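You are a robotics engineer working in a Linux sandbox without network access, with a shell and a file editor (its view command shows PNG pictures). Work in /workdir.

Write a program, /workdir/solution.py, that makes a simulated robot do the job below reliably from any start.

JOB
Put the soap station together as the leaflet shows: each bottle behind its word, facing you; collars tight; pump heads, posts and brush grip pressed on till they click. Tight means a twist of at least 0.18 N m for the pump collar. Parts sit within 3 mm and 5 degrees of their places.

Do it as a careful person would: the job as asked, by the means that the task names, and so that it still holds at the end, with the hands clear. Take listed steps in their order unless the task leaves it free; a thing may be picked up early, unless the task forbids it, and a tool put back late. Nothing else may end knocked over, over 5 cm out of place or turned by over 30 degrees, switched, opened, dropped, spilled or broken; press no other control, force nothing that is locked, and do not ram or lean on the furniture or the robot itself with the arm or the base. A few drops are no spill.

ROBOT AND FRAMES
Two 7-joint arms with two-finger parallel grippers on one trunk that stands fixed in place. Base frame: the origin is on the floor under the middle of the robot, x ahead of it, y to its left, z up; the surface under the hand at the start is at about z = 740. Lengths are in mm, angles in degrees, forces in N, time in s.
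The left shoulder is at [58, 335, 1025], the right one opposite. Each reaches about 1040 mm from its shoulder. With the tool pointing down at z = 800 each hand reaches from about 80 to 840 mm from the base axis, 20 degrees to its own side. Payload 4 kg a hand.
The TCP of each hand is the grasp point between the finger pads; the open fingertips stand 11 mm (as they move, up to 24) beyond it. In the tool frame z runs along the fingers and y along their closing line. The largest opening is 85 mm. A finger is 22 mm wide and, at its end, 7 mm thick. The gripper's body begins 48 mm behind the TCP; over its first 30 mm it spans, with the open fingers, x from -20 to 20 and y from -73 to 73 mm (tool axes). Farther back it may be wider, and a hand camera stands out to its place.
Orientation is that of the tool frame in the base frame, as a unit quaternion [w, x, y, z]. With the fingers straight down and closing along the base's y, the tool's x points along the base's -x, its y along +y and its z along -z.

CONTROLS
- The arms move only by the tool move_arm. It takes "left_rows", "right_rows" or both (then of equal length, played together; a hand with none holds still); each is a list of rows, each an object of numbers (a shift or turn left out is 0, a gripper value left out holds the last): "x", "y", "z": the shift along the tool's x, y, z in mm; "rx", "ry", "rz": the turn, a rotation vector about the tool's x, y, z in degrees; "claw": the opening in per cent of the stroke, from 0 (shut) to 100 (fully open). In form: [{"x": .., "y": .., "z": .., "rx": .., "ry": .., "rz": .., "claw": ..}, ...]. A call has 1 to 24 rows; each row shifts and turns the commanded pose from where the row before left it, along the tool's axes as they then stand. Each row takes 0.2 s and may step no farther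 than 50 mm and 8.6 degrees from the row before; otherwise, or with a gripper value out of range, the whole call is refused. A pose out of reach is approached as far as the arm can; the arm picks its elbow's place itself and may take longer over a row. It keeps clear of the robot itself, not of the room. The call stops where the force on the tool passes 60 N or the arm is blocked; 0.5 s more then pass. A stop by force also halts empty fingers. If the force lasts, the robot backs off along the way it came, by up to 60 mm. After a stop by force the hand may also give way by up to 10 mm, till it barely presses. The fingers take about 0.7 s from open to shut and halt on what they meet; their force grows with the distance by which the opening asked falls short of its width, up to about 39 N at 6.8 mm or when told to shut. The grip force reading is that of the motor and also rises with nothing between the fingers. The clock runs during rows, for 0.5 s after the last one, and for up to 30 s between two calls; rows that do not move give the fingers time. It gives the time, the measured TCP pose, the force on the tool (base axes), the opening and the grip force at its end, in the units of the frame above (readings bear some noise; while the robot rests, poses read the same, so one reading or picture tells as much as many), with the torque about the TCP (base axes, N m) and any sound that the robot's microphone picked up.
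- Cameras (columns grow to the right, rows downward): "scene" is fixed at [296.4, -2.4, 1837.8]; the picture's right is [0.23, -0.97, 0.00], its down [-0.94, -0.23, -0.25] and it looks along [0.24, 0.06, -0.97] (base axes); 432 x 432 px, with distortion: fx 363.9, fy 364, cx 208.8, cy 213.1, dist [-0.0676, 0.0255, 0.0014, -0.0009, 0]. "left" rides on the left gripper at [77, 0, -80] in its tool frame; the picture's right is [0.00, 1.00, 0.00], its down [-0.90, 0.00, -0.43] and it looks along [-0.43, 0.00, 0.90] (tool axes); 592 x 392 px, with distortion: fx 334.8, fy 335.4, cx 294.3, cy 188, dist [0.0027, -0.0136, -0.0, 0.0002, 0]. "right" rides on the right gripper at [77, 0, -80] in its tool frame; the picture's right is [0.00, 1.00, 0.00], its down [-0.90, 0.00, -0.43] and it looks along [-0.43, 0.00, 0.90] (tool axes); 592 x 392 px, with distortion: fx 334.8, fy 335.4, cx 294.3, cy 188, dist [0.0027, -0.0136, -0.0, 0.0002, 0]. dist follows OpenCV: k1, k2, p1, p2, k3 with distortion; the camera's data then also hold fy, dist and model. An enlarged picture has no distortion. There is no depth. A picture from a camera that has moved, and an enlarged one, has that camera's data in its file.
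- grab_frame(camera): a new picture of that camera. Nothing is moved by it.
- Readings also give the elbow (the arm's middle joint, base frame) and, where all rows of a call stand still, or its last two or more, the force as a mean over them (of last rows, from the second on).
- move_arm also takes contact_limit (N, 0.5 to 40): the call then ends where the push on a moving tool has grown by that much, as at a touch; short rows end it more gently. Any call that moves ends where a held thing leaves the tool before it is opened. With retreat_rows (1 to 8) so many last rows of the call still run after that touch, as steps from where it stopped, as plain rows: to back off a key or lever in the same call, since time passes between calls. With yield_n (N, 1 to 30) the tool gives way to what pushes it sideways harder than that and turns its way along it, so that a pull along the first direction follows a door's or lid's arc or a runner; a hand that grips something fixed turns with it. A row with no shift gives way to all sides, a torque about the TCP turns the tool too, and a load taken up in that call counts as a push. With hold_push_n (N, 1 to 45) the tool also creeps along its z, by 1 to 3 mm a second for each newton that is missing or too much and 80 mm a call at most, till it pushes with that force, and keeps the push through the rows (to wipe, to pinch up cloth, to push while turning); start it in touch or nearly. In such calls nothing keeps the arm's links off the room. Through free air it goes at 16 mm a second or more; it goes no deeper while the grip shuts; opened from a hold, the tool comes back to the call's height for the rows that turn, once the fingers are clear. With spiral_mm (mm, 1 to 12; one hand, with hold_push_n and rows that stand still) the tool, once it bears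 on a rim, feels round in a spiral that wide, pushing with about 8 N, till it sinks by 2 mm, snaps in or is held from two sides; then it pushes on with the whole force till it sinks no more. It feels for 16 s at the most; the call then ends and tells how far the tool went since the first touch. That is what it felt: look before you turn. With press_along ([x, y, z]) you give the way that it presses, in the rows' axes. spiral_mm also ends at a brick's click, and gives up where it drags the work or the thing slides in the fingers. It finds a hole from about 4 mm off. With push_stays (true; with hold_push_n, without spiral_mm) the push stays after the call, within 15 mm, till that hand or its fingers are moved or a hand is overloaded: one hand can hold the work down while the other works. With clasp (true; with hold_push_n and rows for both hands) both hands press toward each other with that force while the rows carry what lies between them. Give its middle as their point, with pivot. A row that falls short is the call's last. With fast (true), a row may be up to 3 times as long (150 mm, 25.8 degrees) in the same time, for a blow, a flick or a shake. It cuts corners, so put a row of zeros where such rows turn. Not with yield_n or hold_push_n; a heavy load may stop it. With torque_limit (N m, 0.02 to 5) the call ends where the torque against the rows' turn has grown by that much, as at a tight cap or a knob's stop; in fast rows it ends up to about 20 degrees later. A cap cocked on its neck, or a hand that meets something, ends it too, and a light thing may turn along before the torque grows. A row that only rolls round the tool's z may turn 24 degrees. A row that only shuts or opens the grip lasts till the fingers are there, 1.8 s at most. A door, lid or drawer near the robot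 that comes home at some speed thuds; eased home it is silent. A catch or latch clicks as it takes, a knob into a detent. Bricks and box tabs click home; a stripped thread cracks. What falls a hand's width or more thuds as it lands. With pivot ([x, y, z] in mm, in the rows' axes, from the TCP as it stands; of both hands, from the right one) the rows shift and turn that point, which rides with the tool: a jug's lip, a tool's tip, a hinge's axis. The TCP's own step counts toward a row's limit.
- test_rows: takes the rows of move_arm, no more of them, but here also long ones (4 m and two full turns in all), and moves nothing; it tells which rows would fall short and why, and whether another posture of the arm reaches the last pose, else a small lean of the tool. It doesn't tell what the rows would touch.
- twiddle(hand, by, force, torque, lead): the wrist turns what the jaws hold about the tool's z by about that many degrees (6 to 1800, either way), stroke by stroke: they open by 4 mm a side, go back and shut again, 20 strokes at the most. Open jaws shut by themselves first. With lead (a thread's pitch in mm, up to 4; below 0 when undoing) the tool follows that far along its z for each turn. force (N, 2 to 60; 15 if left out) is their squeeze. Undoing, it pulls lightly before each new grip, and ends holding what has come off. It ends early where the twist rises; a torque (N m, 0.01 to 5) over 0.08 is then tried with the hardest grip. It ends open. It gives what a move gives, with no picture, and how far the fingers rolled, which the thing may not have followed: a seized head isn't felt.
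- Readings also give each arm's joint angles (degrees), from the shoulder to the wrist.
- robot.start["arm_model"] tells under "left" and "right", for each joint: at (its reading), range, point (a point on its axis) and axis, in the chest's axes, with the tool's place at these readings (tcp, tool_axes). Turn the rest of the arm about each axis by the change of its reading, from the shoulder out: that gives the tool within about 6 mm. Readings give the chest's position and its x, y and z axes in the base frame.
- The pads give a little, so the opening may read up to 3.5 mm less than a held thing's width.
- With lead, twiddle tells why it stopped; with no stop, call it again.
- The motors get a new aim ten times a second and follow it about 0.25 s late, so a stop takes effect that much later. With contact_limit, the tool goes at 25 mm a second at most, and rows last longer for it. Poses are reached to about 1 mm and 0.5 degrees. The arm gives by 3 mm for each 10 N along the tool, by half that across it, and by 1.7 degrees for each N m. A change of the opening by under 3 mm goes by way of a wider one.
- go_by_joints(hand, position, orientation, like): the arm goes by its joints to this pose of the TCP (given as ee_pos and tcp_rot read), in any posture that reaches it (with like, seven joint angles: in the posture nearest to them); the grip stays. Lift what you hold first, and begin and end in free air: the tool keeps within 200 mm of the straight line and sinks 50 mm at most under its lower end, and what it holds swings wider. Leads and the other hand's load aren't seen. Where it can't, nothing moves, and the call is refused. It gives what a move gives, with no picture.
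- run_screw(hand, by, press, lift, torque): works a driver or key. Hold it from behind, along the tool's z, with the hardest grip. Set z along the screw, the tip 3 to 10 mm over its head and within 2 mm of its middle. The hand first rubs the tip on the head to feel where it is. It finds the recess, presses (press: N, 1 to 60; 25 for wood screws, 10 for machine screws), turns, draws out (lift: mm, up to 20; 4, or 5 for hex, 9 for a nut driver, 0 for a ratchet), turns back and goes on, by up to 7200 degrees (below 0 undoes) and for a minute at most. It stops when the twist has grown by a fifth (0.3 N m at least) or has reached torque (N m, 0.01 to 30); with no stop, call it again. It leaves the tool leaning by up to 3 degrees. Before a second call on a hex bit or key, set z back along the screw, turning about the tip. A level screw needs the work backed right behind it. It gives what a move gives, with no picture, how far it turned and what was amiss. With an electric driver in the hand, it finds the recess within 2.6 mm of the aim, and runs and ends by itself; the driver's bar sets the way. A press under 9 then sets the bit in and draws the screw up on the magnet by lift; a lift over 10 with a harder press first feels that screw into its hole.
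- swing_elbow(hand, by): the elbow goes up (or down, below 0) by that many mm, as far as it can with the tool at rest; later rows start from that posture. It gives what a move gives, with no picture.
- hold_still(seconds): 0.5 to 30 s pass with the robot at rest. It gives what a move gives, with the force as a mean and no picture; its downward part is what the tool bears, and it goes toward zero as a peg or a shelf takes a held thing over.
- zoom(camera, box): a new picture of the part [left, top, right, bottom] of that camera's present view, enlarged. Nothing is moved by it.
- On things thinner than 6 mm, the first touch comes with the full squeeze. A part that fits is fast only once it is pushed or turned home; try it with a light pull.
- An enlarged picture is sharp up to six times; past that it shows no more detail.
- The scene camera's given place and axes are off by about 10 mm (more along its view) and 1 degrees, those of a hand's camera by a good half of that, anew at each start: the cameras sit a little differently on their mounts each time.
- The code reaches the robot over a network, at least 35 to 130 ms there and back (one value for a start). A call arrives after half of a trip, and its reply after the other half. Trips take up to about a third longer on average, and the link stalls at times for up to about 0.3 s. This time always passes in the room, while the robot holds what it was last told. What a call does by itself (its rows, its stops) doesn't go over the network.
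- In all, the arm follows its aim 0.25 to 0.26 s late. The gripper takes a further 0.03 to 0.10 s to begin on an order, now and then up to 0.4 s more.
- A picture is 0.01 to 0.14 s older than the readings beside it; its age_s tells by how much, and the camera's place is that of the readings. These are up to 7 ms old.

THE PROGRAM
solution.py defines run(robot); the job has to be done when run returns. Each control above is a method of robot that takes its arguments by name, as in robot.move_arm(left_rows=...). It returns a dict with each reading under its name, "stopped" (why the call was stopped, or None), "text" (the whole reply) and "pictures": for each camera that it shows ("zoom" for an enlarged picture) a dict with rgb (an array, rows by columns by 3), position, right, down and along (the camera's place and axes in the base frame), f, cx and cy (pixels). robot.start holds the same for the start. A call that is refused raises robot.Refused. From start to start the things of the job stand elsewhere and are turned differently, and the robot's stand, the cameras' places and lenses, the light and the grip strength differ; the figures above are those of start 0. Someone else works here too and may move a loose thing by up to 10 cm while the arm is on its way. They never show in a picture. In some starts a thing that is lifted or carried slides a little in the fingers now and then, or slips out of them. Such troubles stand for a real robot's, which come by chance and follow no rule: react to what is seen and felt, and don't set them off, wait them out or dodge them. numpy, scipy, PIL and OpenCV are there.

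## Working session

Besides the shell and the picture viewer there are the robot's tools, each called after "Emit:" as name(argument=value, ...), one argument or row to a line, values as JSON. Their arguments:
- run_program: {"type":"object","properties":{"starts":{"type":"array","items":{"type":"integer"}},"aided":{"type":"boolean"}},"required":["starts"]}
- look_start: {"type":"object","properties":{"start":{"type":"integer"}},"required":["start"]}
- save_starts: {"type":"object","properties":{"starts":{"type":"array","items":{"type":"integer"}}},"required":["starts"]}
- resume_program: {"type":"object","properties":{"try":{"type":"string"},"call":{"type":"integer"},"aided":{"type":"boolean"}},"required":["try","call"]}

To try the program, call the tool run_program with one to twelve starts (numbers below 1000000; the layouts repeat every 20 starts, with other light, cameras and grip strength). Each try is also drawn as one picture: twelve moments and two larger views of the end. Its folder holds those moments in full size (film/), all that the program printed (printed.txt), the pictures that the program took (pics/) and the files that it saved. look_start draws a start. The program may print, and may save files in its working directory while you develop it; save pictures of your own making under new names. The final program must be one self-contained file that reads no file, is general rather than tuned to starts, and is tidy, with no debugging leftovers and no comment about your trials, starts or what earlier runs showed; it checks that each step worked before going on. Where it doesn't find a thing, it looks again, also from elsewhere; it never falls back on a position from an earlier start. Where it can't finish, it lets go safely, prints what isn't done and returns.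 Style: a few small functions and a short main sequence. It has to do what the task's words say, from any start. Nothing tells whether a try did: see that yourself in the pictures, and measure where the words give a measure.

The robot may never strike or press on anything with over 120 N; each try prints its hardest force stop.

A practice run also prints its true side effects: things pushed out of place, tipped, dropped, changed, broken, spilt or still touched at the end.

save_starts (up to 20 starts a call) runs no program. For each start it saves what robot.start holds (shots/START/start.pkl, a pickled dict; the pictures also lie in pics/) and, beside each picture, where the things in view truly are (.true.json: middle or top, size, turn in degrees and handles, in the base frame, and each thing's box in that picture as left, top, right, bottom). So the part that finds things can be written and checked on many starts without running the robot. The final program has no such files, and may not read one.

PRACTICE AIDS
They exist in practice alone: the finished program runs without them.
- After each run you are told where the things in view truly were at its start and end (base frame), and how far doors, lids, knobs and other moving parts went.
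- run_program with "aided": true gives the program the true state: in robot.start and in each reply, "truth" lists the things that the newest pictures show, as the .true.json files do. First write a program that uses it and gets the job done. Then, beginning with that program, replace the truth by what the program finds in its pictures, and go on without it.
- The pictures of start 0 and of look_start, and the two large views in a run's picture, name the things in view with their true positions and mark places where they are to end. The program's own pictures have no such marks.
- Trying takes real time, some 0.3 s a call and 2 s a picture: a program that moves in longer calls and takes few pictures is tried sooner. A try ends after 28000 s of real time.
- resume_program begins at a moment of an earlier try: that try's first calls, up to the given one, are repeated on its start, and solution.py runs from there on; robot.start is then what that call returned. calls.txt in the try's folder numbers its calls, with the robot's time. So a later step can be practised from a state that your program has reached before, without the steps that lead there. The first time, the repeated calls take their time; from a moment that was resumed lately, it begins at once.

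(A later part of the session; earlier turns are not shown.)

```bash
cd /workdir && grep -B3 -A22 "START TEST" runs/041_start670/log.txt | cut -c1-250; grep -A30 Traceback runs/041_start670/log.txt | tail -5
```

```text
  14     r [350.2   0.1 902.6] F [ 0.  -0.2  0.1] w 85.40 j [ 65  66   4  51  24 117  28] 
  14     r [351.3  -0.3 882.4] F [-0.2  0.1  0.7] w 85.40 j [ 65  67   3  51  23 116  27] 
  14    move [350.6  -0.1 882.9] err [ 0.4  0.7  0.4 -0.   0.1 -0.2]
  14 START TEST
  16     r [350.4   0.7 949.7] F [-1.1 -0.3  0.1] w 85.40 j [ 79  66  43  50   3 118  49] ['right hand out of reach, approached as far as the arm can: row 3 (row 3: joint 6 at its end (1 is at the shoulder); short by 17.0 mm and 0.0 degrees)']
  16    move [350.7  -0.1 966.5] err [15.  -0.4  7.7 -0.1  0.1  0.3]
  19     r [351.4  -0.4 967.1] F [-0.4  0.6 -0.3] w 85.40 j [ 76  25  40  95 -17  66  58] 
  19    move [350.7  -0.1 966.5] err [-0.3  0.7 -0.6  0.  -0.2  0.1]
  22     r [316.1 -15.2 970.7] F [ 0.7  0.  -0.3] w 85.40 j [ 65  18  18 101  -6  62 144] 
  22    move [315.1 -14.9 970.2] err [-0.9 -0.4 -0.5 -0.2 -0.1 -0. ]
  22 picture 0
  26     r [360.   23.6 969.4] F [ 0.  -0.6  0.7] w 85.40 j [ 78  29  44  90 -21  70  43] 
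  26    move [360.3  23.7 970.2] err [-0.1 -0.3  0.8  0.2 -0.  -0. ]
  26 picture 1
  30     r [376.4 -32.7 970. ] F [ 0.  -0.3  0.5] w 85.40 j [ 89  37  76  97 -37  76 -48] 
  30    move [376.2 -33.6 970.2] err [-0.4 -0.8  0.2  0.1 -0.1 -0.1]
  30 picture 2
  34     r [ 391.5 -568.9 1050.1] F [ 0.2  1.  -0.3] w 85.40 j [ 15  28  80  91 -28  85 -39] 
  34    move [ 390. -570. 1050.] err [-1.5 -1.2 -0.1 -0.2 -0.1 -0.2]
  34 cpu 0.18
```

```bash
cd /workdir && ls && cat final.sh && grep -n "range(0, 120, 3)" -r src solution.py
```

```text
build.sh
dev
final.sh
keep
mont.py
pics
runs
shots
solution.py
src
start0
#!/bin/bash
# the program without the development log
cd /workdir; cat src/[a-y]_*.py | grep -vE '^\s*log(_\w+)?\(' > solution.py; wc -l solution.py
src/g_plan.py:181:            behind = (Thing(hand(0), pose(-back * ahead) @ T) for back in range(0, 120, 3))
solution.py:1265:            behind = (Thing(hand(0), pose(-back * ahead) @ T) for back in range(0, 120, 3))
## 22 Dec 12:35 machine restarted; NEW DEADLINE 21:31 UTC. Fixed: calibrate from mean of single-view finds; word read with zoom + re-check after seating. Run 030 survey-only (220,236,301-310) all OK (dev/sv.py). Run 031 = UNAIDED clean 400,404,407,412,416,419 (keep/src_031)
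Run 031: 5/6 (404: 'held thing left the tool' not treated as Lost)
go() resumes after stale 'left the tool'. Run 032 = aided logged 421,422,423,426,428,429,430,433,434,435,437,438
Run 032 (aided 404,421,422,426,428,429,430,433,434,435,437,438): 12/12 OK; keep/src_032
a4b4f476068f431e9b17d31d6e6c976b  solution.py
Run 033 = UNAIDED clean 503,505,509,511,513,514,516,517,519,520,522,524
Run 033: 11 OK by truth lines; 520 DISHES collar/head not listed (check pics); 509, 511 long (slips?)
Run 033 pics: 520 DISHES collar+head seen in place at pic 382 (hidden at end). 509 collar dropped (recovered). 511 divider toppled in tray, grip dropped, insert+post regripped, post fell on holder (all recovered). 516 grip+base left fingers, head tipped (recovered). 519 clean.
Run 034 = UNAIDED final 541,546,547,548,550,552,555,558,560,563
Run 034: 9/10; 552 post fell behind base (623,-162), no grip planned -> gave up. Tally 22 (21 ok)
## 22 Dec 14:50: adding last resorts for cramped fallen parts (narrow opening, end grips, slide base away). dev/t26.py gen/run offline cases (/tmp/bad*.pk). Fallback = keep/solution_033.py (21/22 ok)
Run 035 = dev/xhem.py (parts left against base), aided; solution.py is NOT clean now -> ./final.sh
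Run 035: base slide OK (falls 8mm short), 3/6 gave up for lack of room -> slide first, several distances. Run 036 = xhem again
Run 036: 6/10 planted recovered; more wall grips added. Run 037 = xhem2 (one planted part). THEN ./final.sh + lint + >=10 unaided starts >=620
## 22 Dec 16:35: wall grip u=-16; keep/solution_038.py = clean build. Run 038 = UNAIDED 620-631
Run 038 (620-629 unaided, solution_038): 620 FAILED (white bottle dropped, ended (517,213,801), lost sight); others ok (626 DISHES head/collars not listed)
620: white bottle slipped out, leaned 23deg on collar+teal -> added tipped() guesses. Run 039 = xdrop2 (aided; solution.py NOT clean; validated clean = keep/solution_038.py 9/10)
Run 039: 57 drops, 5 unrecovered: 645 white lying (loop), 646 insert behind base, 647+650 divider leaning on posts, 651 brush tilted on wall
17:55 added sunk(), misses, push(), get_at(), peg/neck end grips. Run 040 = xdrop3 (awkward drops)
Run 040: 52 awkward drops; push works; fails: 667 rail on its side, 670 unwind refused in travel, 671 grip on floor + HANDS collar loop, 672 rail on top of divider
```

```bash
cd /workdir && sed -n 160,205p src/g_plan.py; grep -n "^import\|^from" solution.py
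```

```text
    return next((T for _, T in ways if any(ways_to_carry(bench, base, [T], 62, False, bool(base.riders)))), None)


def leeway(thing, ahead, others, spare):
    """How far the thing can go in that direction without coming nearer to another than it is, or than spare."""
    least = [thing.gap([other], spare) - 1 for other in others]
    for far in range(4, 85, 4):
        moved = Thing(thing.kind, pose(far * ahead) @ thing.T)
        if any(moved.gap([other], spare) < gap for other, gap in zip(others, least)):
            break
    return far - 4


def ways_to_push(bench, part):
    """The ways to push a part toward free ground with shut fingers: cost, arm, and the tool's first and last pose."""
    others, middle = bench.things(part), apply(part.T, part.kind.middle)
    for way in yaw_of(part.T) + np.arange(0, 360, 15):
        ahead = pose(yaw=way)[:3, 0]
        room = leeway(part, ahead, others, 0)
        for rise, turn, tilt in itertools.product((-4, 2, 8) * (room > 4), (0, 90, 180, 270), (0, -25, 25)):
            T = fingertips_above(pose(middle - (0, 0, 30), way + turn, 180 + tilt), max(middle[2] + rise, TABLE + 2), 0)
            behind = (Thing(hand(0), pose(-back * ahead) @ T) for back in range(0, 120, 3))
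            pusher = next(each for each in behind if each.gap([part]) > 2)
            if Thing(hand(0), T).gap([part]) < -1 and pusher.gap(others) > 2:
                far = min(room, leeway(pusher, ahead, others, 3) - 3)
                gain = (clearance(part.skin + far * ahead, others, 50) - clearance(part.skin, others, 50)).mean()
                ends = pusher.T, pose((far + 3) * ahead) @ pusher.T
                cost = rise / 4 + abs(tilt) / 25 + 3 * ahead[0] - gain - far / 20
                for arm in bench.arms * (far > 4):
                    yield cost + sum(map(arm.strain, ends)), arm, *ends


def plan_turn(bench):
    """Where the base is to be turned round, where it is to stand then, and the ground that it covers on the way."""
    start, yaw = bench.base.T[:3, 3], yaw_of(bench.base.T)
    skins = [(thing.skin, 100 if thing in bench.fixed or thing.kind.holder else 1)
             for thing in bench.things(bench.base)]
    ways = []
    for shift in itertools.product(range(-200, 1, 20), range(-80, 81, 20), [0]):
        pivot, home = start + shift, start + np.multiply(shift, min(1, 40 / max(1, norm(shift))))
        ground = [Thing(TURNING_CIRCLE, pose(pivot))]
        ground += [Thing(FOOTPRINT, T) for T in (pose((pivot + start) / 2, yaw), pose(home, -90))]
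        cost = sum(weight for skin, weight in skins if clearance(skin, ground).min() < 8)
        ways.append((cost + norm(shift) / 100 + 100 * (home[0] > 690), pivot, home, ground))
    cost, pivot, home, ground = min(ways, key=lambda way: way[0])
    log("turn", cost, pivot - start)
6:import contextlib
7:import functools
8:import itertools
10:import cv2
11:import numpy as np
12:from numpy.linalg import inv, norm
13:from scipy.spatial.transform import Rotation
```

```bash
cd /workdir && sed -i 's/for back in range(0, 120, 3))/for back in itertools.count(0, 3))/' src/g_plan.py && ./final.sh && python dev/lint.py; python -c "import solution" && cp solution.py keep/solution_041.py && rm -rf keep/src_041 && cp -r src keep/src_041 && md5sum solution.py
```

```text
1637 solution.py
7391342077550a4fabda2722dda8f6bf  solution.py
```

Emit:
run_program(
  starts=[690,691,692,693,694,695,696,697,698,699],
  aided=false,
)

```text
start 690: the program ran to its end; ended at 810 s after 422 calls; force stops 0; side effects: none; picture: runs/042_start690/film.png
truly, at the start (base frame, mm): soap station base middle [531.0, 14.0, 764.0], turned -86.0 degrees; white soap bottle middle [440.0, 348.0, 795.0], turned 42.0 degrees; pump insert middle [555.0, 330.0, 810.0], turned 90.0 degrees; teal soap bottle middle [377.0, 224.0, 795.0], turned -138.0 degrees; pump insert middle [555.0, 270.0, 810.0], turned 90.0 degrees; sponge divider middle [554.0, -198.0, 783.0], turned -95.0 degrees; sponge grate middle [381.0, -445.0, 754.0], turned 71.0 degrees; brush head middle [644.0, -417.0, 762.0], turned 89.0 degrees; cloth rail middle [392.0, -280.0, 746.0], turned 39.0 degrees; pump collar middle [740.0, 323.0, 749.0], turned 134.0 degrees; pump head middle [399.0, 71.0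, 749.0], turned 112.0 degrees; rail post middle [549.0, -258.0, 811.0], turned 85.0 degrees; pump collar middle [413.0, -61.0, 749.0], turned 145.0 degrees; pump head middle [289.0, 85.0, 749.0], turned -58.0 degrees; rail post middle [544.0, -311.0, 811.0], turned 85.0 degrees; brush grip middle [378.0, -151.0, 756.0], turned -3.0 degrees
truly, at the end (base frame, mm): soap station base middle [531.0, 14.0, 764.0], turned -86.0 degrees; white soap bottle middle [521.0, -39.0, 807.0], turned -87.0 degrees; pump insert middle [526.0, -105.0, 836.0], turned 47.0 degrees; teal soap bottle middle [526.0, -105.0, 807.0], turned -85.0 degrees; pump insert middle [521.0, -39.0, 836.0], turned 63.0 degrees; sponge divider middle [515.0, 73.0, 783.0], turned -86.0 degrees; sponge grate middle [518.0, 29.0, 766.0], turned 93.0 degrees; brush head middle [513.0, 117.0, 774.0], turned 141.0 degrees; cloth rail middle [579.0, 84.0, 885.0], turned 94.0 degrees; pump collar middle [521.0, -39.0, 858.0], turned 74.0 degrees; pump head middle [507.0, -40.0, 894.0], turned -86.0 degrees; rail post middle [583.0, 15.0, 833.0], turned 116.0 degrees; pump collar middle [526.0, -105.0, 858.0], turned 127.0 degrees; pump head middle [511.0, -105.0, 894.0], turned -89.0 degrees; rail post middle [574.0, 155.0, 833.0], turned 97.0 degrees; brush grip middle [513.0, 117.0, 802.0], turned 35.0 degrees
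truly, parts that move: pizza box lid flap turns from 90 (shut) to 0 (open) degrees: 0 at the start, 0 to 0 on the way, 0 at the end; pizza box lid turns from 90 (shut) to 0 (open) degrees: 0 at the start, 0 to 0 on the way, 0 at the end

start 691: the program ran to its end; ended at 827 s after 423 calls; force stops 0; side effects: none; picture: runs/042_start691/film.png
truly, at the start (base frame, mm): soap station base middle [503.0, 67.0, 764.0], turned -87.0 degrees; white soap bottle middle [379.0, 400.0, 795.0], turned -104.0 degrees; pump insert middle [559.0, 348.0, 810.0], turned 90.0 degrees; teal soap bottle middle [468.0, 273.0, 795.0], turned -89.0 degrees; pump insert middle [559.0, 288.0, 810.0], turned 90.0 degrees; sponge divider middle [602.0, -185.0, 783.0], turned -88.0 degrees; sponge grate middle [424.0, -263.0, 754.0], turned -55.0 degrees; brush head middle [384.0, -370.0, 762.0], turned -2.0 degrees; cloth rail middle [328.0, 10.0, 746.0], turned -59.0 degrees; pump collar middle [358.0, 521.0, 749.0], turned 90.0 degrees; pump head middle [365.0, 264.0, 749.0], turned 156.0 degrees; rail post middle [604.0, -245.0, 811.0], turned 92.0 degrees; pump collar middle [341.0, 129.0, 749.0], turned 37.0 degrees; pump head middle [265.0, -172.0, 749.0], turned 7.0 degrees; rail post middle [606.0, -298.0, 811.0], turned 92.0 degrees; brush grip middle [311.0, -290.0, 756.0], turned 117.0 degrees
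truly, at the end (base frame, mm): soap station base middle [503.0, 67.0, 764.0], turned -87.0 degrees; white soap bottle middle [493.0, 14.0, 807.0], turned -86.0 degrees; teal soap bottle middle [497.0, -51.0, 807.0], turned -86.0 degrees; pump insert middle [494.0, 14.0, 836.0], turned 62.0 degrees; sponge divider middle [486.0, 126.0, 783.0], turned -87.0 degrees; sponge grate middle [491.0, 83.0, 766.0], turned -87.0 degrees; brush head middle [485.0, 171.0, 774.0], turned 50.0 degrees; cloth rail middle [550.0, 138.0, 885.0], turned -87.0 degrees; pump collar middle [497.0, -51.0, 858.0], turned -3.0 degrees; pump head middle [479.0, 13.0, 894.0], turned -87.0 degrees; rail post middle [555.0, 68.0, 833.0], turned 124.0 degrees; pump collar middle [493.0, 14.0, 858.0], turned 25.0 degrees; pump head middle [482.0, -52.0, 894.0], turned -87.0 degrees; rail post middle [547.0, 208.0, 833.0], turned 108.0 degrees; brush grip middle [485.0, 171.0, 802.0], turned 168.0 degrees; pizza box lid flap middle [455.0, -653.0, 741.0], turned to 0.0 degrees (shut 90.0, open 0.0)
truly, parts that move: pizza box lid flap turns from 90 (shut) to 0 (open) degrees: 0 at the start, 0 to 0 on the way, 0 at the end

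start 692: the program ran to its end; ended at 781 s after 402 calls; force stops 0; side effects: none; picture: runs/042_start692/film.png
truly, at the start (base frame, mm): soap station base middle [548.0, -39.0, 764.0], turned -94.0 degrees; white soap bottle middle [363.0, 202.0, 795.0], turned -74.0 degrees; pump insert middle [587.0, 258.0, 810.0], turned 74.0 degrees; teal soap bottle middle [467.0, 221.0, 795.0], turned 74.0 degrees; pump insert middle [571.0, 201.0, 810.0], turned 74.0 degrees; sponge divider middle [507.0, -299.0, 783.0], turned -86.0 degrees; sponge grate middle [470.0, -582.0, 754.0], turned -49.0 degrees; brush head middle [353.0, -427.0, 762.0], turned 154.0 degrees; cloth rail middle [417.0, -60.0, 746.0], turned -80.0 degrees; pump collar middle [485.0, 296.0, 749.0], turned 105.0 degrees; pump head middle [338.0, -329.0, 749.0], turned -40.0 degrees; rail post middle [511.0, -358.0, 811.0], turned 94.0 degrees; pump collar middle [349.0, -124.0, 749.0], turned -159.0 degrees; pump head middle [285.0, -17.0, 749.0], turned 48.0 degrees; rail post middle [515.0, -411.0, 811.0], turned 94.0 degrees; brush grip middle [702.0, -367.0, 756.0], turned 167.0 degrees
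truly, at the end (base frame, mm): soap station base middle [548.0, -39.0, 764.0], turned -94.0 degrees; white soap bottle middle [532.0, -90.0, 807.0], turned -94.0 degrees; teal soap bottle middle [527.0, -156.0, 807.0], turned -92.0 degrees; sponge divider middle [538.0, 21.0, 783.0], turned -94.0 degrees; sponge grate middle [536.0, -22.0, 766.0], turned -94.0 degrees; brush head middle [544.0, 68.0, 774.0], turned -155.0 degrees; cloth rail middle [604.0, 25.0, 885.0], turned -94.0 degrees; pump collar middle [532.0, -90.0, 858.0], turned 58.0 degrees; pump head middle [518.0, -89.0, 894.0], turned -94.0 degrees; rail post middle [609.0, 95.0, 833.0], turned 156.0 degrees; pump collar middle [527.0, -156.0, 858.0], turned 179.0 degrees; pump head middle [513.0, -154.0, 894.0], turned -94.0 degrees; rail post middle [600.0, -45.0, 833.0], turned 141.0 degrees; brush grip middle [544.0, 68.0, 802.0], turned -146.0 degrees; pizza box lid flap middle [455.0, -803.0, 741.0], turned to 0.0 degrees (shut 90.0, open 0.0); post holder middle [511.0, -354.0, 753.0], turned -86.0 degrees
truly, parts that move: pizza box lid flap turns from 90 (shut) to 0 (open) degrees: 0 at the start, 0 to 0 on the way, 0 at the end

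start 693: the program ran to its end; ended at 940 s after 507 calls; force stops 0; side effects: none; picture: runs/042_start693/film.png
truly, at the start (base frame, mm): soap station base middle [562.0, -42.0, 764.0], turned 93.0 degrees; white soap bottle middle [438.0, 310.0, 795.0], turned 111.0 degrees; pump insert middle [596.0, 254.0, 810.0], turned 76.0 degrees; teal soap bottle middle [381.0, 153.0, 795.0], turned -54.0 degrees; pump insert middle [582.0, 196.0, 810.0], turned 76.0 degrees; sponge divider middle [594.0, -313.0, 783.0], turned -88.0 degrees; sponge grate middle [427.0, -470.0, 754.0], turned -179.0 degrees; brush head middle [321.0, -254.0, 762.0], turned 106.0 degrees; cloth rail middle [328.0, -456.0, 746.0], turned -108.0 degrees; pump collar middle [535.0, 348.0, 749.0], turned -15.0 degrees; pump head middle [426.0, -80.0, 749.0], turned -2.0 degrees; rail post middle [596.0, -372.0, 811.0], turned 92.0 degrees; pump collar middle [290.0, 276.0, 749.0], turned 174.0 degrees; pump head middle [307.0, -158.0, 749.0], turned -74.0 degrees; rail post middle [597.0, -425.0, 811.0], turned 92.0 degrees; brush grip middle [431.0, -166.0, 756.0], turned 162.0 degrees
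truly, at the end (base frame, mm): soap station base middle [522.0, -43.0, 764.0], turned -90.0 degrees; white soap bottle middle [510.0, -94.0, 807.0], turned -90.0 degrees; pump insert middle [510.0, -94.0, 836.0], turned 49.0 degrees; teal soap bottle middle [510.0, -161.0, 807.0], turned -88.0 degrees; pump insert middle [510.0, -161.0, 836.0], turned 47.0 degrees; sponge divider middle [509.0, 18.0, 783.0], turned -90.0 degrees; sponge grate middle [509.0, -28.0, 766.0], turned -90.0 degrees; cloth rail middle [573.0, 25.0, 885.0], turned -90.0 degrees; pump collar middle [510.0, -161.0, 858.0], turned -79.0 degrees; pump head middle [495.0, -161.0, 894.0], turned -89.0 degrees; pizza box lid flap middle [455.0, -803.0, 741.0], turned to 0.0 degrees (shut 90.0, open 0.0); post holder middle [596.0, -368.0, 753.0], turned -88.0 degrees
truly, parts that move: pizza box lid flap turns from 90 (shut) to 0 (open) degrees: 0 at the start, 0 to 0 on the way, 0 at the end

start 694: the program ran to its end; ended at 931 s after 490 calls; force stops 0; side effects: none; picture: runs/042_start694/film.png
truly, at the start (base frame, mm): soap station base middle [535.0, 113.0, 764.0], turned -89.0 degrees; white soap bottle middle [270.0, 498.0, 795.0], turned -104.0 degrees; pump insert middle [491.0, 435.0, 810.0], turned 116.0 degrees; teal soap bottle middle [254.0, 409.0, 795.0], turned 146.0 degrees; pump insert middle [518.0, 381.0, 810.0], turned 116.0 degrees; sponge divider middle [519.0, -102.0, 783.0], turned -93.0 degrees; sponge grate middle [512.0, -349.0, 754.0], turned 104.0 degrees; brush head middle [348.0, -108.0, 762.0], turned 9.0 degrees; cloth rail middle [278.0, -152.0, 746.0], turned 85.0 degrees; pump collar middle [419.0, 134.0, 749.0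], turned 157.0 degrees; pump head middle [399.0, 335.0, 749.0], turned 21.0 degrees; rail post middle [516.0, -162.0, 811.0], turned 87.0 degrees; pump collar middle [292.0, 85.0, 749.0], turned -84.0 degrees; pump head middle [352.0, 192.0, 749.0], turned 168.0 degrees; rail post middle [513.0, -215.0, 811.0], turned 87.0 degrees; brush grip middle [344.0, -207.0, 756.0], turned -83.0 degrees
truly, at the end (base frame, mm): soap station base middle [535.0, 113.0, 764.0], turned -89.0 degrees; white soap bottle middle [522.0, 61.0, 807.0], turned -88.0 degrees; teal soap bottle middle [524.0, -5.0, 807.0], turned -88.0 degrees; sponge divider middle [521.0, 173.0, 783.0], turned -90.0 degrees; sponge grate middle [522.0, 128.0, 766.0], turned 90.0 degrees; brush head middle [522.0, 218.0, 774.0], turned 64.0 degrees; cloth rail middle [586.0, 181.0, 885.0], turned 90.0 degrees; pump collar middle [524.0, -5.0, 858.0], turned 115.0 degrees; pump head middle [508.0, 62.0, 894.0], turned -90.0 degrees; rail post middle [586.0, 251.0, 833.0], turned 117.0 degrees; pump collar middle [522.0, 61.0, 858.0], turned -79.0 degrees; pump head middle [509.0, -5.0, 894.0], turned -90.0 degrees; rail post middle [587.0, 111.0, 833.0], turned 116.0 degrees; brush grip middle [522.0, 218.0, 802.0], turned -32.0 degrees; pizza box lid flap middle [405.0, -603.0, 741.0], turned to 0.0 degrees (shut 90.0, open 0.0); pump holder middle [505.0, 408.0, 788.0], turned -64.0 degrees
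truly, parts that move: pizza box lid flap turns from 90 (shut) to 0 (open) degrees: 0 at the start, 0 to 0 on the way, 0 at the end

start 695: the program ran to its end; ended at 778 s after 411 calls; force stops 0; side effects: none; picture: runs/042_start695/film.png
truly, at the start (base frame, mm): soap station base middle [458.0, -1.0, 764.0], turned -88.0 degrees; white soap bottle middle [562.0, 429.0, 795.0], turned 155.0 degrees; pump insert middle [560.0, 287.0, 810.0], turned 95.0 degrees; teal soap bottle middle [449.0, 249.0, 795.0], turned -170.0 degrees; pump insert middle [565.0, 227.0, 810.0], turned 95.0 degrees; sponge divider middle [606.0, -251.0, 783.0], turned -95.0 degrees; sponge grate middle [385.0, -441.0, 754.0], turned 58.0 degrees; brush head middle [478.0, -327.0, 762.0], turned 158.0 degrees; cloth rail middle [311.0, -197.0, 746.0], turned -103.0 degrees; pump collar middle [338.0, 92.0, 749.0], turned 83.0 degrees; pump head middle [622.0, 20.0, 749.0], turned 39.0 degrees; rail post middle [601.0, -310.0, 811.0], turned 85.0 degrees; pump collar middle [598.0, 96.0, 749.0], turned 71.0 degrees; pump head middle [633.0, -83.0, 749.0], turned -176.0 degrees; rail post middle [596.0, -363.0, 811.0], turned 85.0 degrees; brush grip middle [442.0, -258.0, 756.0], turned 89.0 degrees
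truly, at the end (base frame, mm): soap station base middle [458.0, -1.0, 764.0], turned -88.0 degrees; white soap bottle middle [446.0, -53.0, 807.0], turned -87.0 degrees; teal soap bottle middle [448.0, -119.0, 807.0], turned -88.0 degrees; sponge divider middle [442.0, 58.0, 783.0], turned -88.0 degrees; sponge grate middle [445.0, 14.0, 766.0], turned 92.0 degrees; brush head middle [443.0, 105.0, 774.0], turned -156.0 degrees; cloth rail middle [508.0, 69.0, 885.0], turned -88.0 degrees; pump collar middle [446.0, -53.0, 858.0], turned 61.0 degrees; pump head middle [434.0, -120.0, 894.0], turned -88.0 degrees; rail post middle [510.0, -2.0, 833.0], turned 117.0 degrees; pump collar middle [448.0, -119.0, 858.0], turned 34.0 degrees; pump head middle [432.0, -54.0, 894.0], turned -88.0 degrees; rail post middle [505.0, 138.0, 833.0], turned 117.0 degrees; brush grip middle [443.0, 105.0, 802.0], turned 133.0 degrees; pizza box lid flap middle [455.0, -753.0, 741.0], turned to 0.0 degrees (shut 90.0, open 0.0); pizza box left lid wing middle [349.0, -861.0, 741.0], turned to 0.0 degrees (shut 90.0, open 0.0)
truly, parts that move: pizza box lid flap turns from 90 (shut) to 0 (open) degrees: 0 at the start, 0 to 0 on the way, 0 at the end; pizza box left lid wing turns from 90 (shut) to 0 (open) degrees: 0 at the start, 0 to 0 on the way, 0 at the end

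start 696: the program ran to its end; ended at 933 s after 516 calls; force stops 0; side effects: none; picture: runs/042_start696/film.png
truly, at the start (base frame, mm): soap station base middle [636.0, 0.0, 764.0], turned 91.0 degrees; white soap bottle middle [581.0, 454.0, 795.0], turned -107.0 degrees; pump insert middle [674.0, 316.0, 810.0], turned 90.0 degrees; teal soap bottle middle [521.0, 204.0, 795.0], turned 104.0 degrees; pump insert middle [674.0, 256.0, 810.0], turned 90.0 degrees; sponge divider middle [663.0, -242.0, 783.0], turned -93.0 degrees; sponge grate middle [446.0, -432.0, 754.0], turned 133.0 degrees; brush head middle [529.0, -287.0, 762.0], turned -180.0 degrees; cloth rail middle [419.0, -187.0, 746.0], turned -99.0 degrees; pump collar middle [464.0, 438.0, 749.0], turned -107.0 degrees; pump head middle [491.0, -91.0, 749.0], turned 36.0 degrees; rail post middle [660.0, -302.0, 811.0], turned 87.0 degrees; pump collar middle [440.0, 242.0, 749.0], turned 101.0 degrees; pump head middle [395.0, -27.0, 749.0], turned 11.0 degrees; rail post middle [657.0, -355.0, 811.0], turned 87.0 degrees; brush grip middle [488.0, 6.0, 756.0], turned -120.0 degrees
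truly, at the end (base frame, mm): soap station base middle [597.0, 1.0, 764.0], turned -90.0 degrees; white soap bottle middle [585.0, -52.0, 807.0], turned -90.0 degrees; teal soap bottle middle [584.0, -118.0, 807.0], turned -90.0 degrees; pump insert middle [586.0, -52.0, 836.0], turned 50.0 degrees; sponge divider middle [584.0, 60.0, 783.0], turned -90.0 degrees; sponge grate middle [585.0, 18.0, 766.0], turned 90.0 degrees; brush head middle [585.0, 106.0, 774.0], turned -136.0 degrees; cloth rail middle [650.0, 68.0, 885.0], turned -90.0 degrees; pump collar middle [584.0, -118.0, 858.0], turned -166.0 degrees; pump head middle [571.0, -51.0, 894.0], turned -91.0 degrees; rail post middle [649.0, -1.0, 833.0], turned 118.0 degrees; pump collar middle [585.0, -52.0, 858.0], turned 57.0 degrees; pump head middle [569.0, -118.0, 894.0], turned -91.0 degrees; rail post middle [649.0, 139.0, 833.0], turned 115.0 degrees; brush grip middle [585.0, 106.0, 802.0], turned -106.0 degrees; pizza box lid flap middle [555.0, -703.0, 741.0], turned to 0.0 degrees (shut 90.0, open 0.0)
truly, parts that move: pizza box lid flap turns from 90 (shut) to 0 (open) degrees: 0 at the start, 0 to 0 on the way, 0 at the end; pizza box lid turns from 90 (shut) to 0 (open) degrees: 0 at the start, 0 to 0 on the way, 0 at the end

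start 697: the program ran to its end; ended at 1005 s after 447 calls; force stops 0; side effects: sc post0 on the floor; picture: runs/042_start697/film.png
truly, at the start (base frame, mm): soap station base middle [658.0, 68.0, 764.0], turned -86.0 degrees; white soap bottle middle [470.0, 413.0, 795.0], turned 3.0 degrees; pump insert middle [661.0, 424.0, 810.0], turned 100.0 degrees; teal soap bottle middle [548.0, 300.0, 795.0], turned -149.0 degrees; pump insert middle [671.0, 365.0, 810.0], turned 100.0 degrees; sponge divider middle [648.0, -150.0, 783.0], turned -93.0 degrees; sponge grate middle [618.0, -417.0, 754.0], turned -119.0 degrees; brush head middle [540.0, -286.0, 762.0], turned 172.0 degrees; cloth rail middle [435.0, -20.0, 746.0], turned 44.0 degrees; pump collar middle [410.0, 290.0, 749.0], turned 163.0 degrees; pump head middle [507.0, 137.0, 749.0], turned 35.0 degrees; rail post middle [645.0, -210.0, 811.0], turned 87.0 degrees; pump collar middle [520.0, 211.0, 749.0], turned 143.0 degrees; pump head middle [422.0, 132.0, 749.0], turned -64.0 degrees; rail post middle [642.0, -263.0, 811.0], turned 87.0 degrees; brush grip middle [414.0, -226.0, 756.0], turned -46.0 degrees
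truly, at the end (base frame, mm): soap station base middle [658.0, 68.0, 764.0], turned -86.0 degrees; white soap bottle middle [649.0, 15.0, 807.0], turned -84.0 degrees; teal soap bottle middle [654.0, -50.0, 807.0], turned -85.0 degrees; sponge divider middle [640.0, 126.0, 783.0], turned -86.0 degrees; sponge grate middle [644.0, 83.0, 766.0], turned -86.0 degrees; brush head middle [635.0, 171.0, 774.0], turned -173.0 degrees; cloth rail middle [435.0, -20.0, 746.0], turned 44.0 degrees; pump collar middle [649.0, 15.0, 858.0], turned 107.0 degrees; pump head middle [635.0, 14.0, 894.0], turned -86.0 degrees; pump collar middle [654.0, -50.0, 858.0], turned 109.0 degrees; pump head middle [640.0, -52.0, 894.0], turned -85.0 degrees; rail post middle [699.0, 210.0, 833.0], turned 123.0 degrees; brush grip middle [635.0, 171.0, 802.0], turned -9.0 degrees; pizza box lid flap middle [555.0, -653.0, 741.0], turned to 0.0 degrees (shut 90.0, open 0.0); pizza box left lid wing middle [449.0, -761.0, 741.0], turned to 0.0 degrees (shut 90.0, open 0.0); pizza box lid middle [555.0, -764.0, 741.0], turned to 0.0 degrees (shut 90.0, open 0.0)
truly, parts that move: pizza box lid flap turns from 90 (shut) to 0 (open) degrees: 0 at the start, 0 to 0 on the way, 0 at the end; pizza box left lid wing turns from 90 (shut) to 0 (open) degrees: 0 at the start, 0 to 0 on the way, 0 at the end; pizza box lid turns from 90 (shut) to 0 (open) degrees: 0 at the start, 0 to 0 on the way, 0 at the end
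Not done: right post, cloth rail (I find no way to get at a part).

start 698: the program ran to its end; ended at 891 s after 464 calls; force stops 0; side effects: none; picture: runs/042_start698/film.png
truly, at the start (base frame, mm): soap station base middle [472.0, 58.0, 764.0], turned -92.0 degrees; white soap bottle middle [316.0, 440.0, 795.0], turned 86.0 degrees; pump insert middle [519.0, 357.0, 810.0], turned 97.0 degrees; teal soap bottle middle [431.0, 261.0, 795.0], turned -90.0 degrees; pump insert middle [526.0, 297.0, 810.0], turned 97.0 degrees; sponge divider middle [612.0, -191.0, 783.0], turned -125.0 degrees; sponge grate middle [390.0, -402.0, 754.0], turned 36.0 degrees; brush head middle [421.0, -197.0, 762.0], turned -168.0 degrees; cloth rail middle [312.0, -200.0, 746.0], turned 123.0 degrees; pump collar middle [339.0, -82.0, 749.0], turned 52.0 degrees; pump head middle [334.0, 218.0, 749.0], turned 14.0 degrees; rail post middle [578.0, -240.0, 811.0], turned 55.0 degrees; pump collar middle [355.0, 79.0, 749.0], turned 109.0 degrees; pump head middle [425.0, -264.0, 749.0], turned 104.0 degrees; rail post middle [548.0, -283.0, 811.0], turned 55.0 degrees; brush grip middle [495.0, -375.0, 756.0], turned -170.0 degrees
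truly, at the end (base frame, mm): soap station base middle [472.0, 58.0, 764.0], turned -92.0 degrees; white soap bottle middle [457.0, 7.0, 807.0], turned -92.0 degrees; teal soap bottle middle [456.0, -59.0, 807.0], turned -92.0 degrees; sponge divider middle [461.0, 118.0, 783.0], turned -92.0 degrees; sponge grate middle [460.0, 73.0, 766.0], turned 89.0 degrees; brush head middle [463.0, 165.0, 774.0], turned -137.0 degrees; cloth rail middle [526.0, 124.0, 885.0], turned 88.0 degrees; pump collar middle [456.0, -59.0, 858.0], turned 48.0 degrees; pump head middle [442.0, -59.0, 894.0], turned -92.0 degrees; rail post middle [524.0, 55.0, 833.0], turned 83.0 degrees; pump collar middle [457.0, 7.0, 858.0], turned 67.0 degrees; pump head middle [443.0, 7.0, 894.0], turned -92.0 degrees; rail post middle [528.0, 195.0, 833.0], turned 84.0 degrees; brush grip middle [463.0, 165.0, 802.0], turned -105.0 degrees; pizza box lid flap middle [455.0, -653.0, 741.0], turned to 0.0 degrees (shut 90.0, open 0.0); pizza box lid middle [455.0, -764.0, 741.0], turned to 0.0 degrees (shut 90.0, open 0.0)
truly, parts that move: pizza box lid flap turns from 90 (shut) to 0 (open) degrees: 0 at the start, 0 to 0 on the way, 0 at the end; pizza box lid turns from 90 (shut) to 0 (open) degrees: 0 at the start, 0 to 0 on the way, 0 at the end

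start 699: the program ran to its end; ended at 1016 s after 544 calls; force stops 0; side effects: none; picture: runs/042_start699/film.png
truly, at the start (base frame, mm): soap station base middle [723.0, 35.0, 764.0], turned 90.0 degrees; white soap bottle middle [718.0, 431.0, 795.0], turned -86.0 degrees; pump insert middle [742.0, 308.0, 810.0], turned 89.0 degrees; teal soap bottle middle [513.0, 166.0, 795.0], turned 69.0 degrees; pump insert middle [741.0, 248.0, 810.0], turned 89.0 degrees; sponge divider middle [716.0, -192.0, 783.0], turned -70.0 degrees; sponge grate middle [501.0, -107.0, 754.0], turned -170.0 degrees; brush head middle [573.0, -223.0, 762.0], turned 169.0 degrees; cloth rail middle [410.0, -183.0, 746.0], turned 90.0 degrees; pump collar middle [603.0, 269.0, 749.0], turned 161.0 degrees; pump head middle [596.0, 339.0, 749.0], turned -61.0 degrees; rail post middle [737.0, -248.0, 811.0], turned 110.0 degrees; pump collar middle [595.0, 132.0, 749.0], turned 152.0 degrees; pump head middle [512.0, 27.0, 749.0], turned -41.0 degrees; rail post middle [755.0, -298.0, 811.0], turned 110.0 degrees; brush grip middle [512.0, -347.0, 756.0], turned -157.0 degrees
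truly, at the end (base frame, mm): soap station base middle [685.0, 22.0, 764.0], turned -90.0 degrees; white soap bottle middle [672.0, -30.0, 807.0], turned -90.0 degrees; teal soap bottle middle [673.0, -96.0, 807.0], turned -90.0 degrees; pump insert middle [672.0, -31.0, 836.0], turned 60.0 degrees; sponge divider middle [672.0, 82.0, 783.0], turned -90.0 degrees; sponge grate middle [671.0, 40.0, 766.0], turned 90.0 degrees; brush head middle [673.0, 126.0, 774.0], turned 160.0 degrees; cloth rail middle [737.0, 90.0, 885.0], turned 90.0 degrees; pump collar middle [672.0, -30.0, 858.0], turned 116.0 degrees; pump head middle [658.0, -31.0, 894.0], turned -90.0 degrees; rail post middle [737.0, 160.0, 833.0], turned 141.0 degrees; pump collar middle [673.0, -96.0, 858.0], turned -171.0 degrees; pump head middle [658.0, -95.0, 894.0], turned -90.0 degrees; rail post middle [737.0, 20.0, 833.0], turned 139.0 degrees; brush grip middle [673.0, 126.0, 802.0], turned -123.0 degrees
```

```bash
cd /workdir; ls runs/042_start697; cat runs/042_start697/printed.txt; tail -90 runs/042_start697/calls.txt | cut -c1-200; ls runs/042_start697/pics | tail -60 | tr '\n' ' '
```

```text
calls.txt
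film
film.png
pics
printed.txt
solution.py
Not done: right post, cloth rail (I find no way to get at a part).
358 758.9 s move_arm
359 760.1 s move_arm
360 760.3 s grab_frame
361 760.8 s test_rows
362 761.8 s move_arm
363 765.4 s move_arm
364 767.0 s move_arm
365 767.2 s grab_frame
366 768.2 s move_arm
367 769.3 s move_arm
368 770.3 s move_arm
369 771.8 s move_arm
370 772.9 s move_arm
371 773.0 s grab_frame
372 774.2 s move_arm
373 778.6 s move_arm
374 778.8 s grab_frame
375 780.2 s move_arm
376 784.2 s move_arm
377 787.0 s move_arm
378 788.5 s move_arm
379 789.7 s move_arm
380 789.8 s grab_frame
381 791.9 s move_arm
382 796.1 s move_arm
383 796.2 s test_rows
384 801.9 s move_arm
385 803.0 s move_arm
386 803.1 s grab_frame
387 804.1 s move_arm
388 806.8 s move_arm
389 807.8 s move_arm
390 807.9 s grab_frame
391 809.4 s move_arm
392 810.6 s move_arm
393 815.5 s move_arm
394 820.9 s move_arm
395 823.1 s move_arm
396 823.2 s grab_frame
397 827.5 s move_arm
398 827.6 s grab_frame
399 831.9 s move_arm
400 832.0 s grab_frame
401 836.3 s move_arm
402 838.9 s move_arm
403 839.0 s grab_frame
404 843.9 s move_arm
405 844.0 s grab_frame
406 869.2 s move_arm
407 869.4 s test_rows
408 874.5 s move_arm
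409 875.6 s move_arm
410 875.7 s grab_frame
411 876.7 s move_arm
412 879.3 s move_arm
413 880.5 s move_arm
414 880.6 s grab_frame
415 882.2 s move_arm
416 887.8 s move_arm
417 890.0 s move_arm
418 891.0 s move_arm
419 891.1 s grab_frame
420 892.3 s move_arm
421 893.3 s move_arm
422 898.0 s move_arm
423 899.1 s move_arm
424 900.5 s move_arm
425 924.6 s move_arm
426 928.3 s move_arm
427 929.7 s move_arm
428 930.7 s move_arm
429 931.8 s move_arm
430 933.0 s move_arm
431 934.9 s move_arm
432 936.1 s move_arm
433 937.9 s move_arm
434 942.0 s move_arm
435 946.5 s move_arm
436 946.6 s grab_frame
437 947.6 s move_arm
438 952.3 s move_arm
439 952.4 s grab_frame
440 957.0 s move_arm
441 957.1 s grab_frame
442 963.0 s move_arm
443 965.8 s move_arm
444 965.9 s grab_frame
445 971.2 s move_arm
446 971.3 s grab_frame
447 1005.3 s move_arm
348_left.json 348_left.png 354_left.json 354_left.png 364_right.json 364_right.png 369_right.json 369_right.png 376_left.json 376_left.png 379_left.json 379_left.png 381_left.json 381_left.png 386_right.json 386_right.png 392_right.json 392_right.png 395_right.json 395_right.png 403_right.json 403_right.png 408_right.json 408_right.png 414_right.json 414_right.png 417_right.json 417_right.png 423_right.json 423_right.png 430_left.json 430_left.png 434_left.json 434_left.png 440_right.json 440_right.png 442_right.json 442_right.png 444_right.json 444_right.png 447_right.json 447_right.png 449_right.json 449_right.png 455_left.json 455_left.png 459_left.json 459_left.png 464_left.json 464_left.png 482_right.json 482_right.png 485_right.json 485_right.png 487_right.json 487_right.png 490_right.json 490_right.png 492_right.json 492_right.png 
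```

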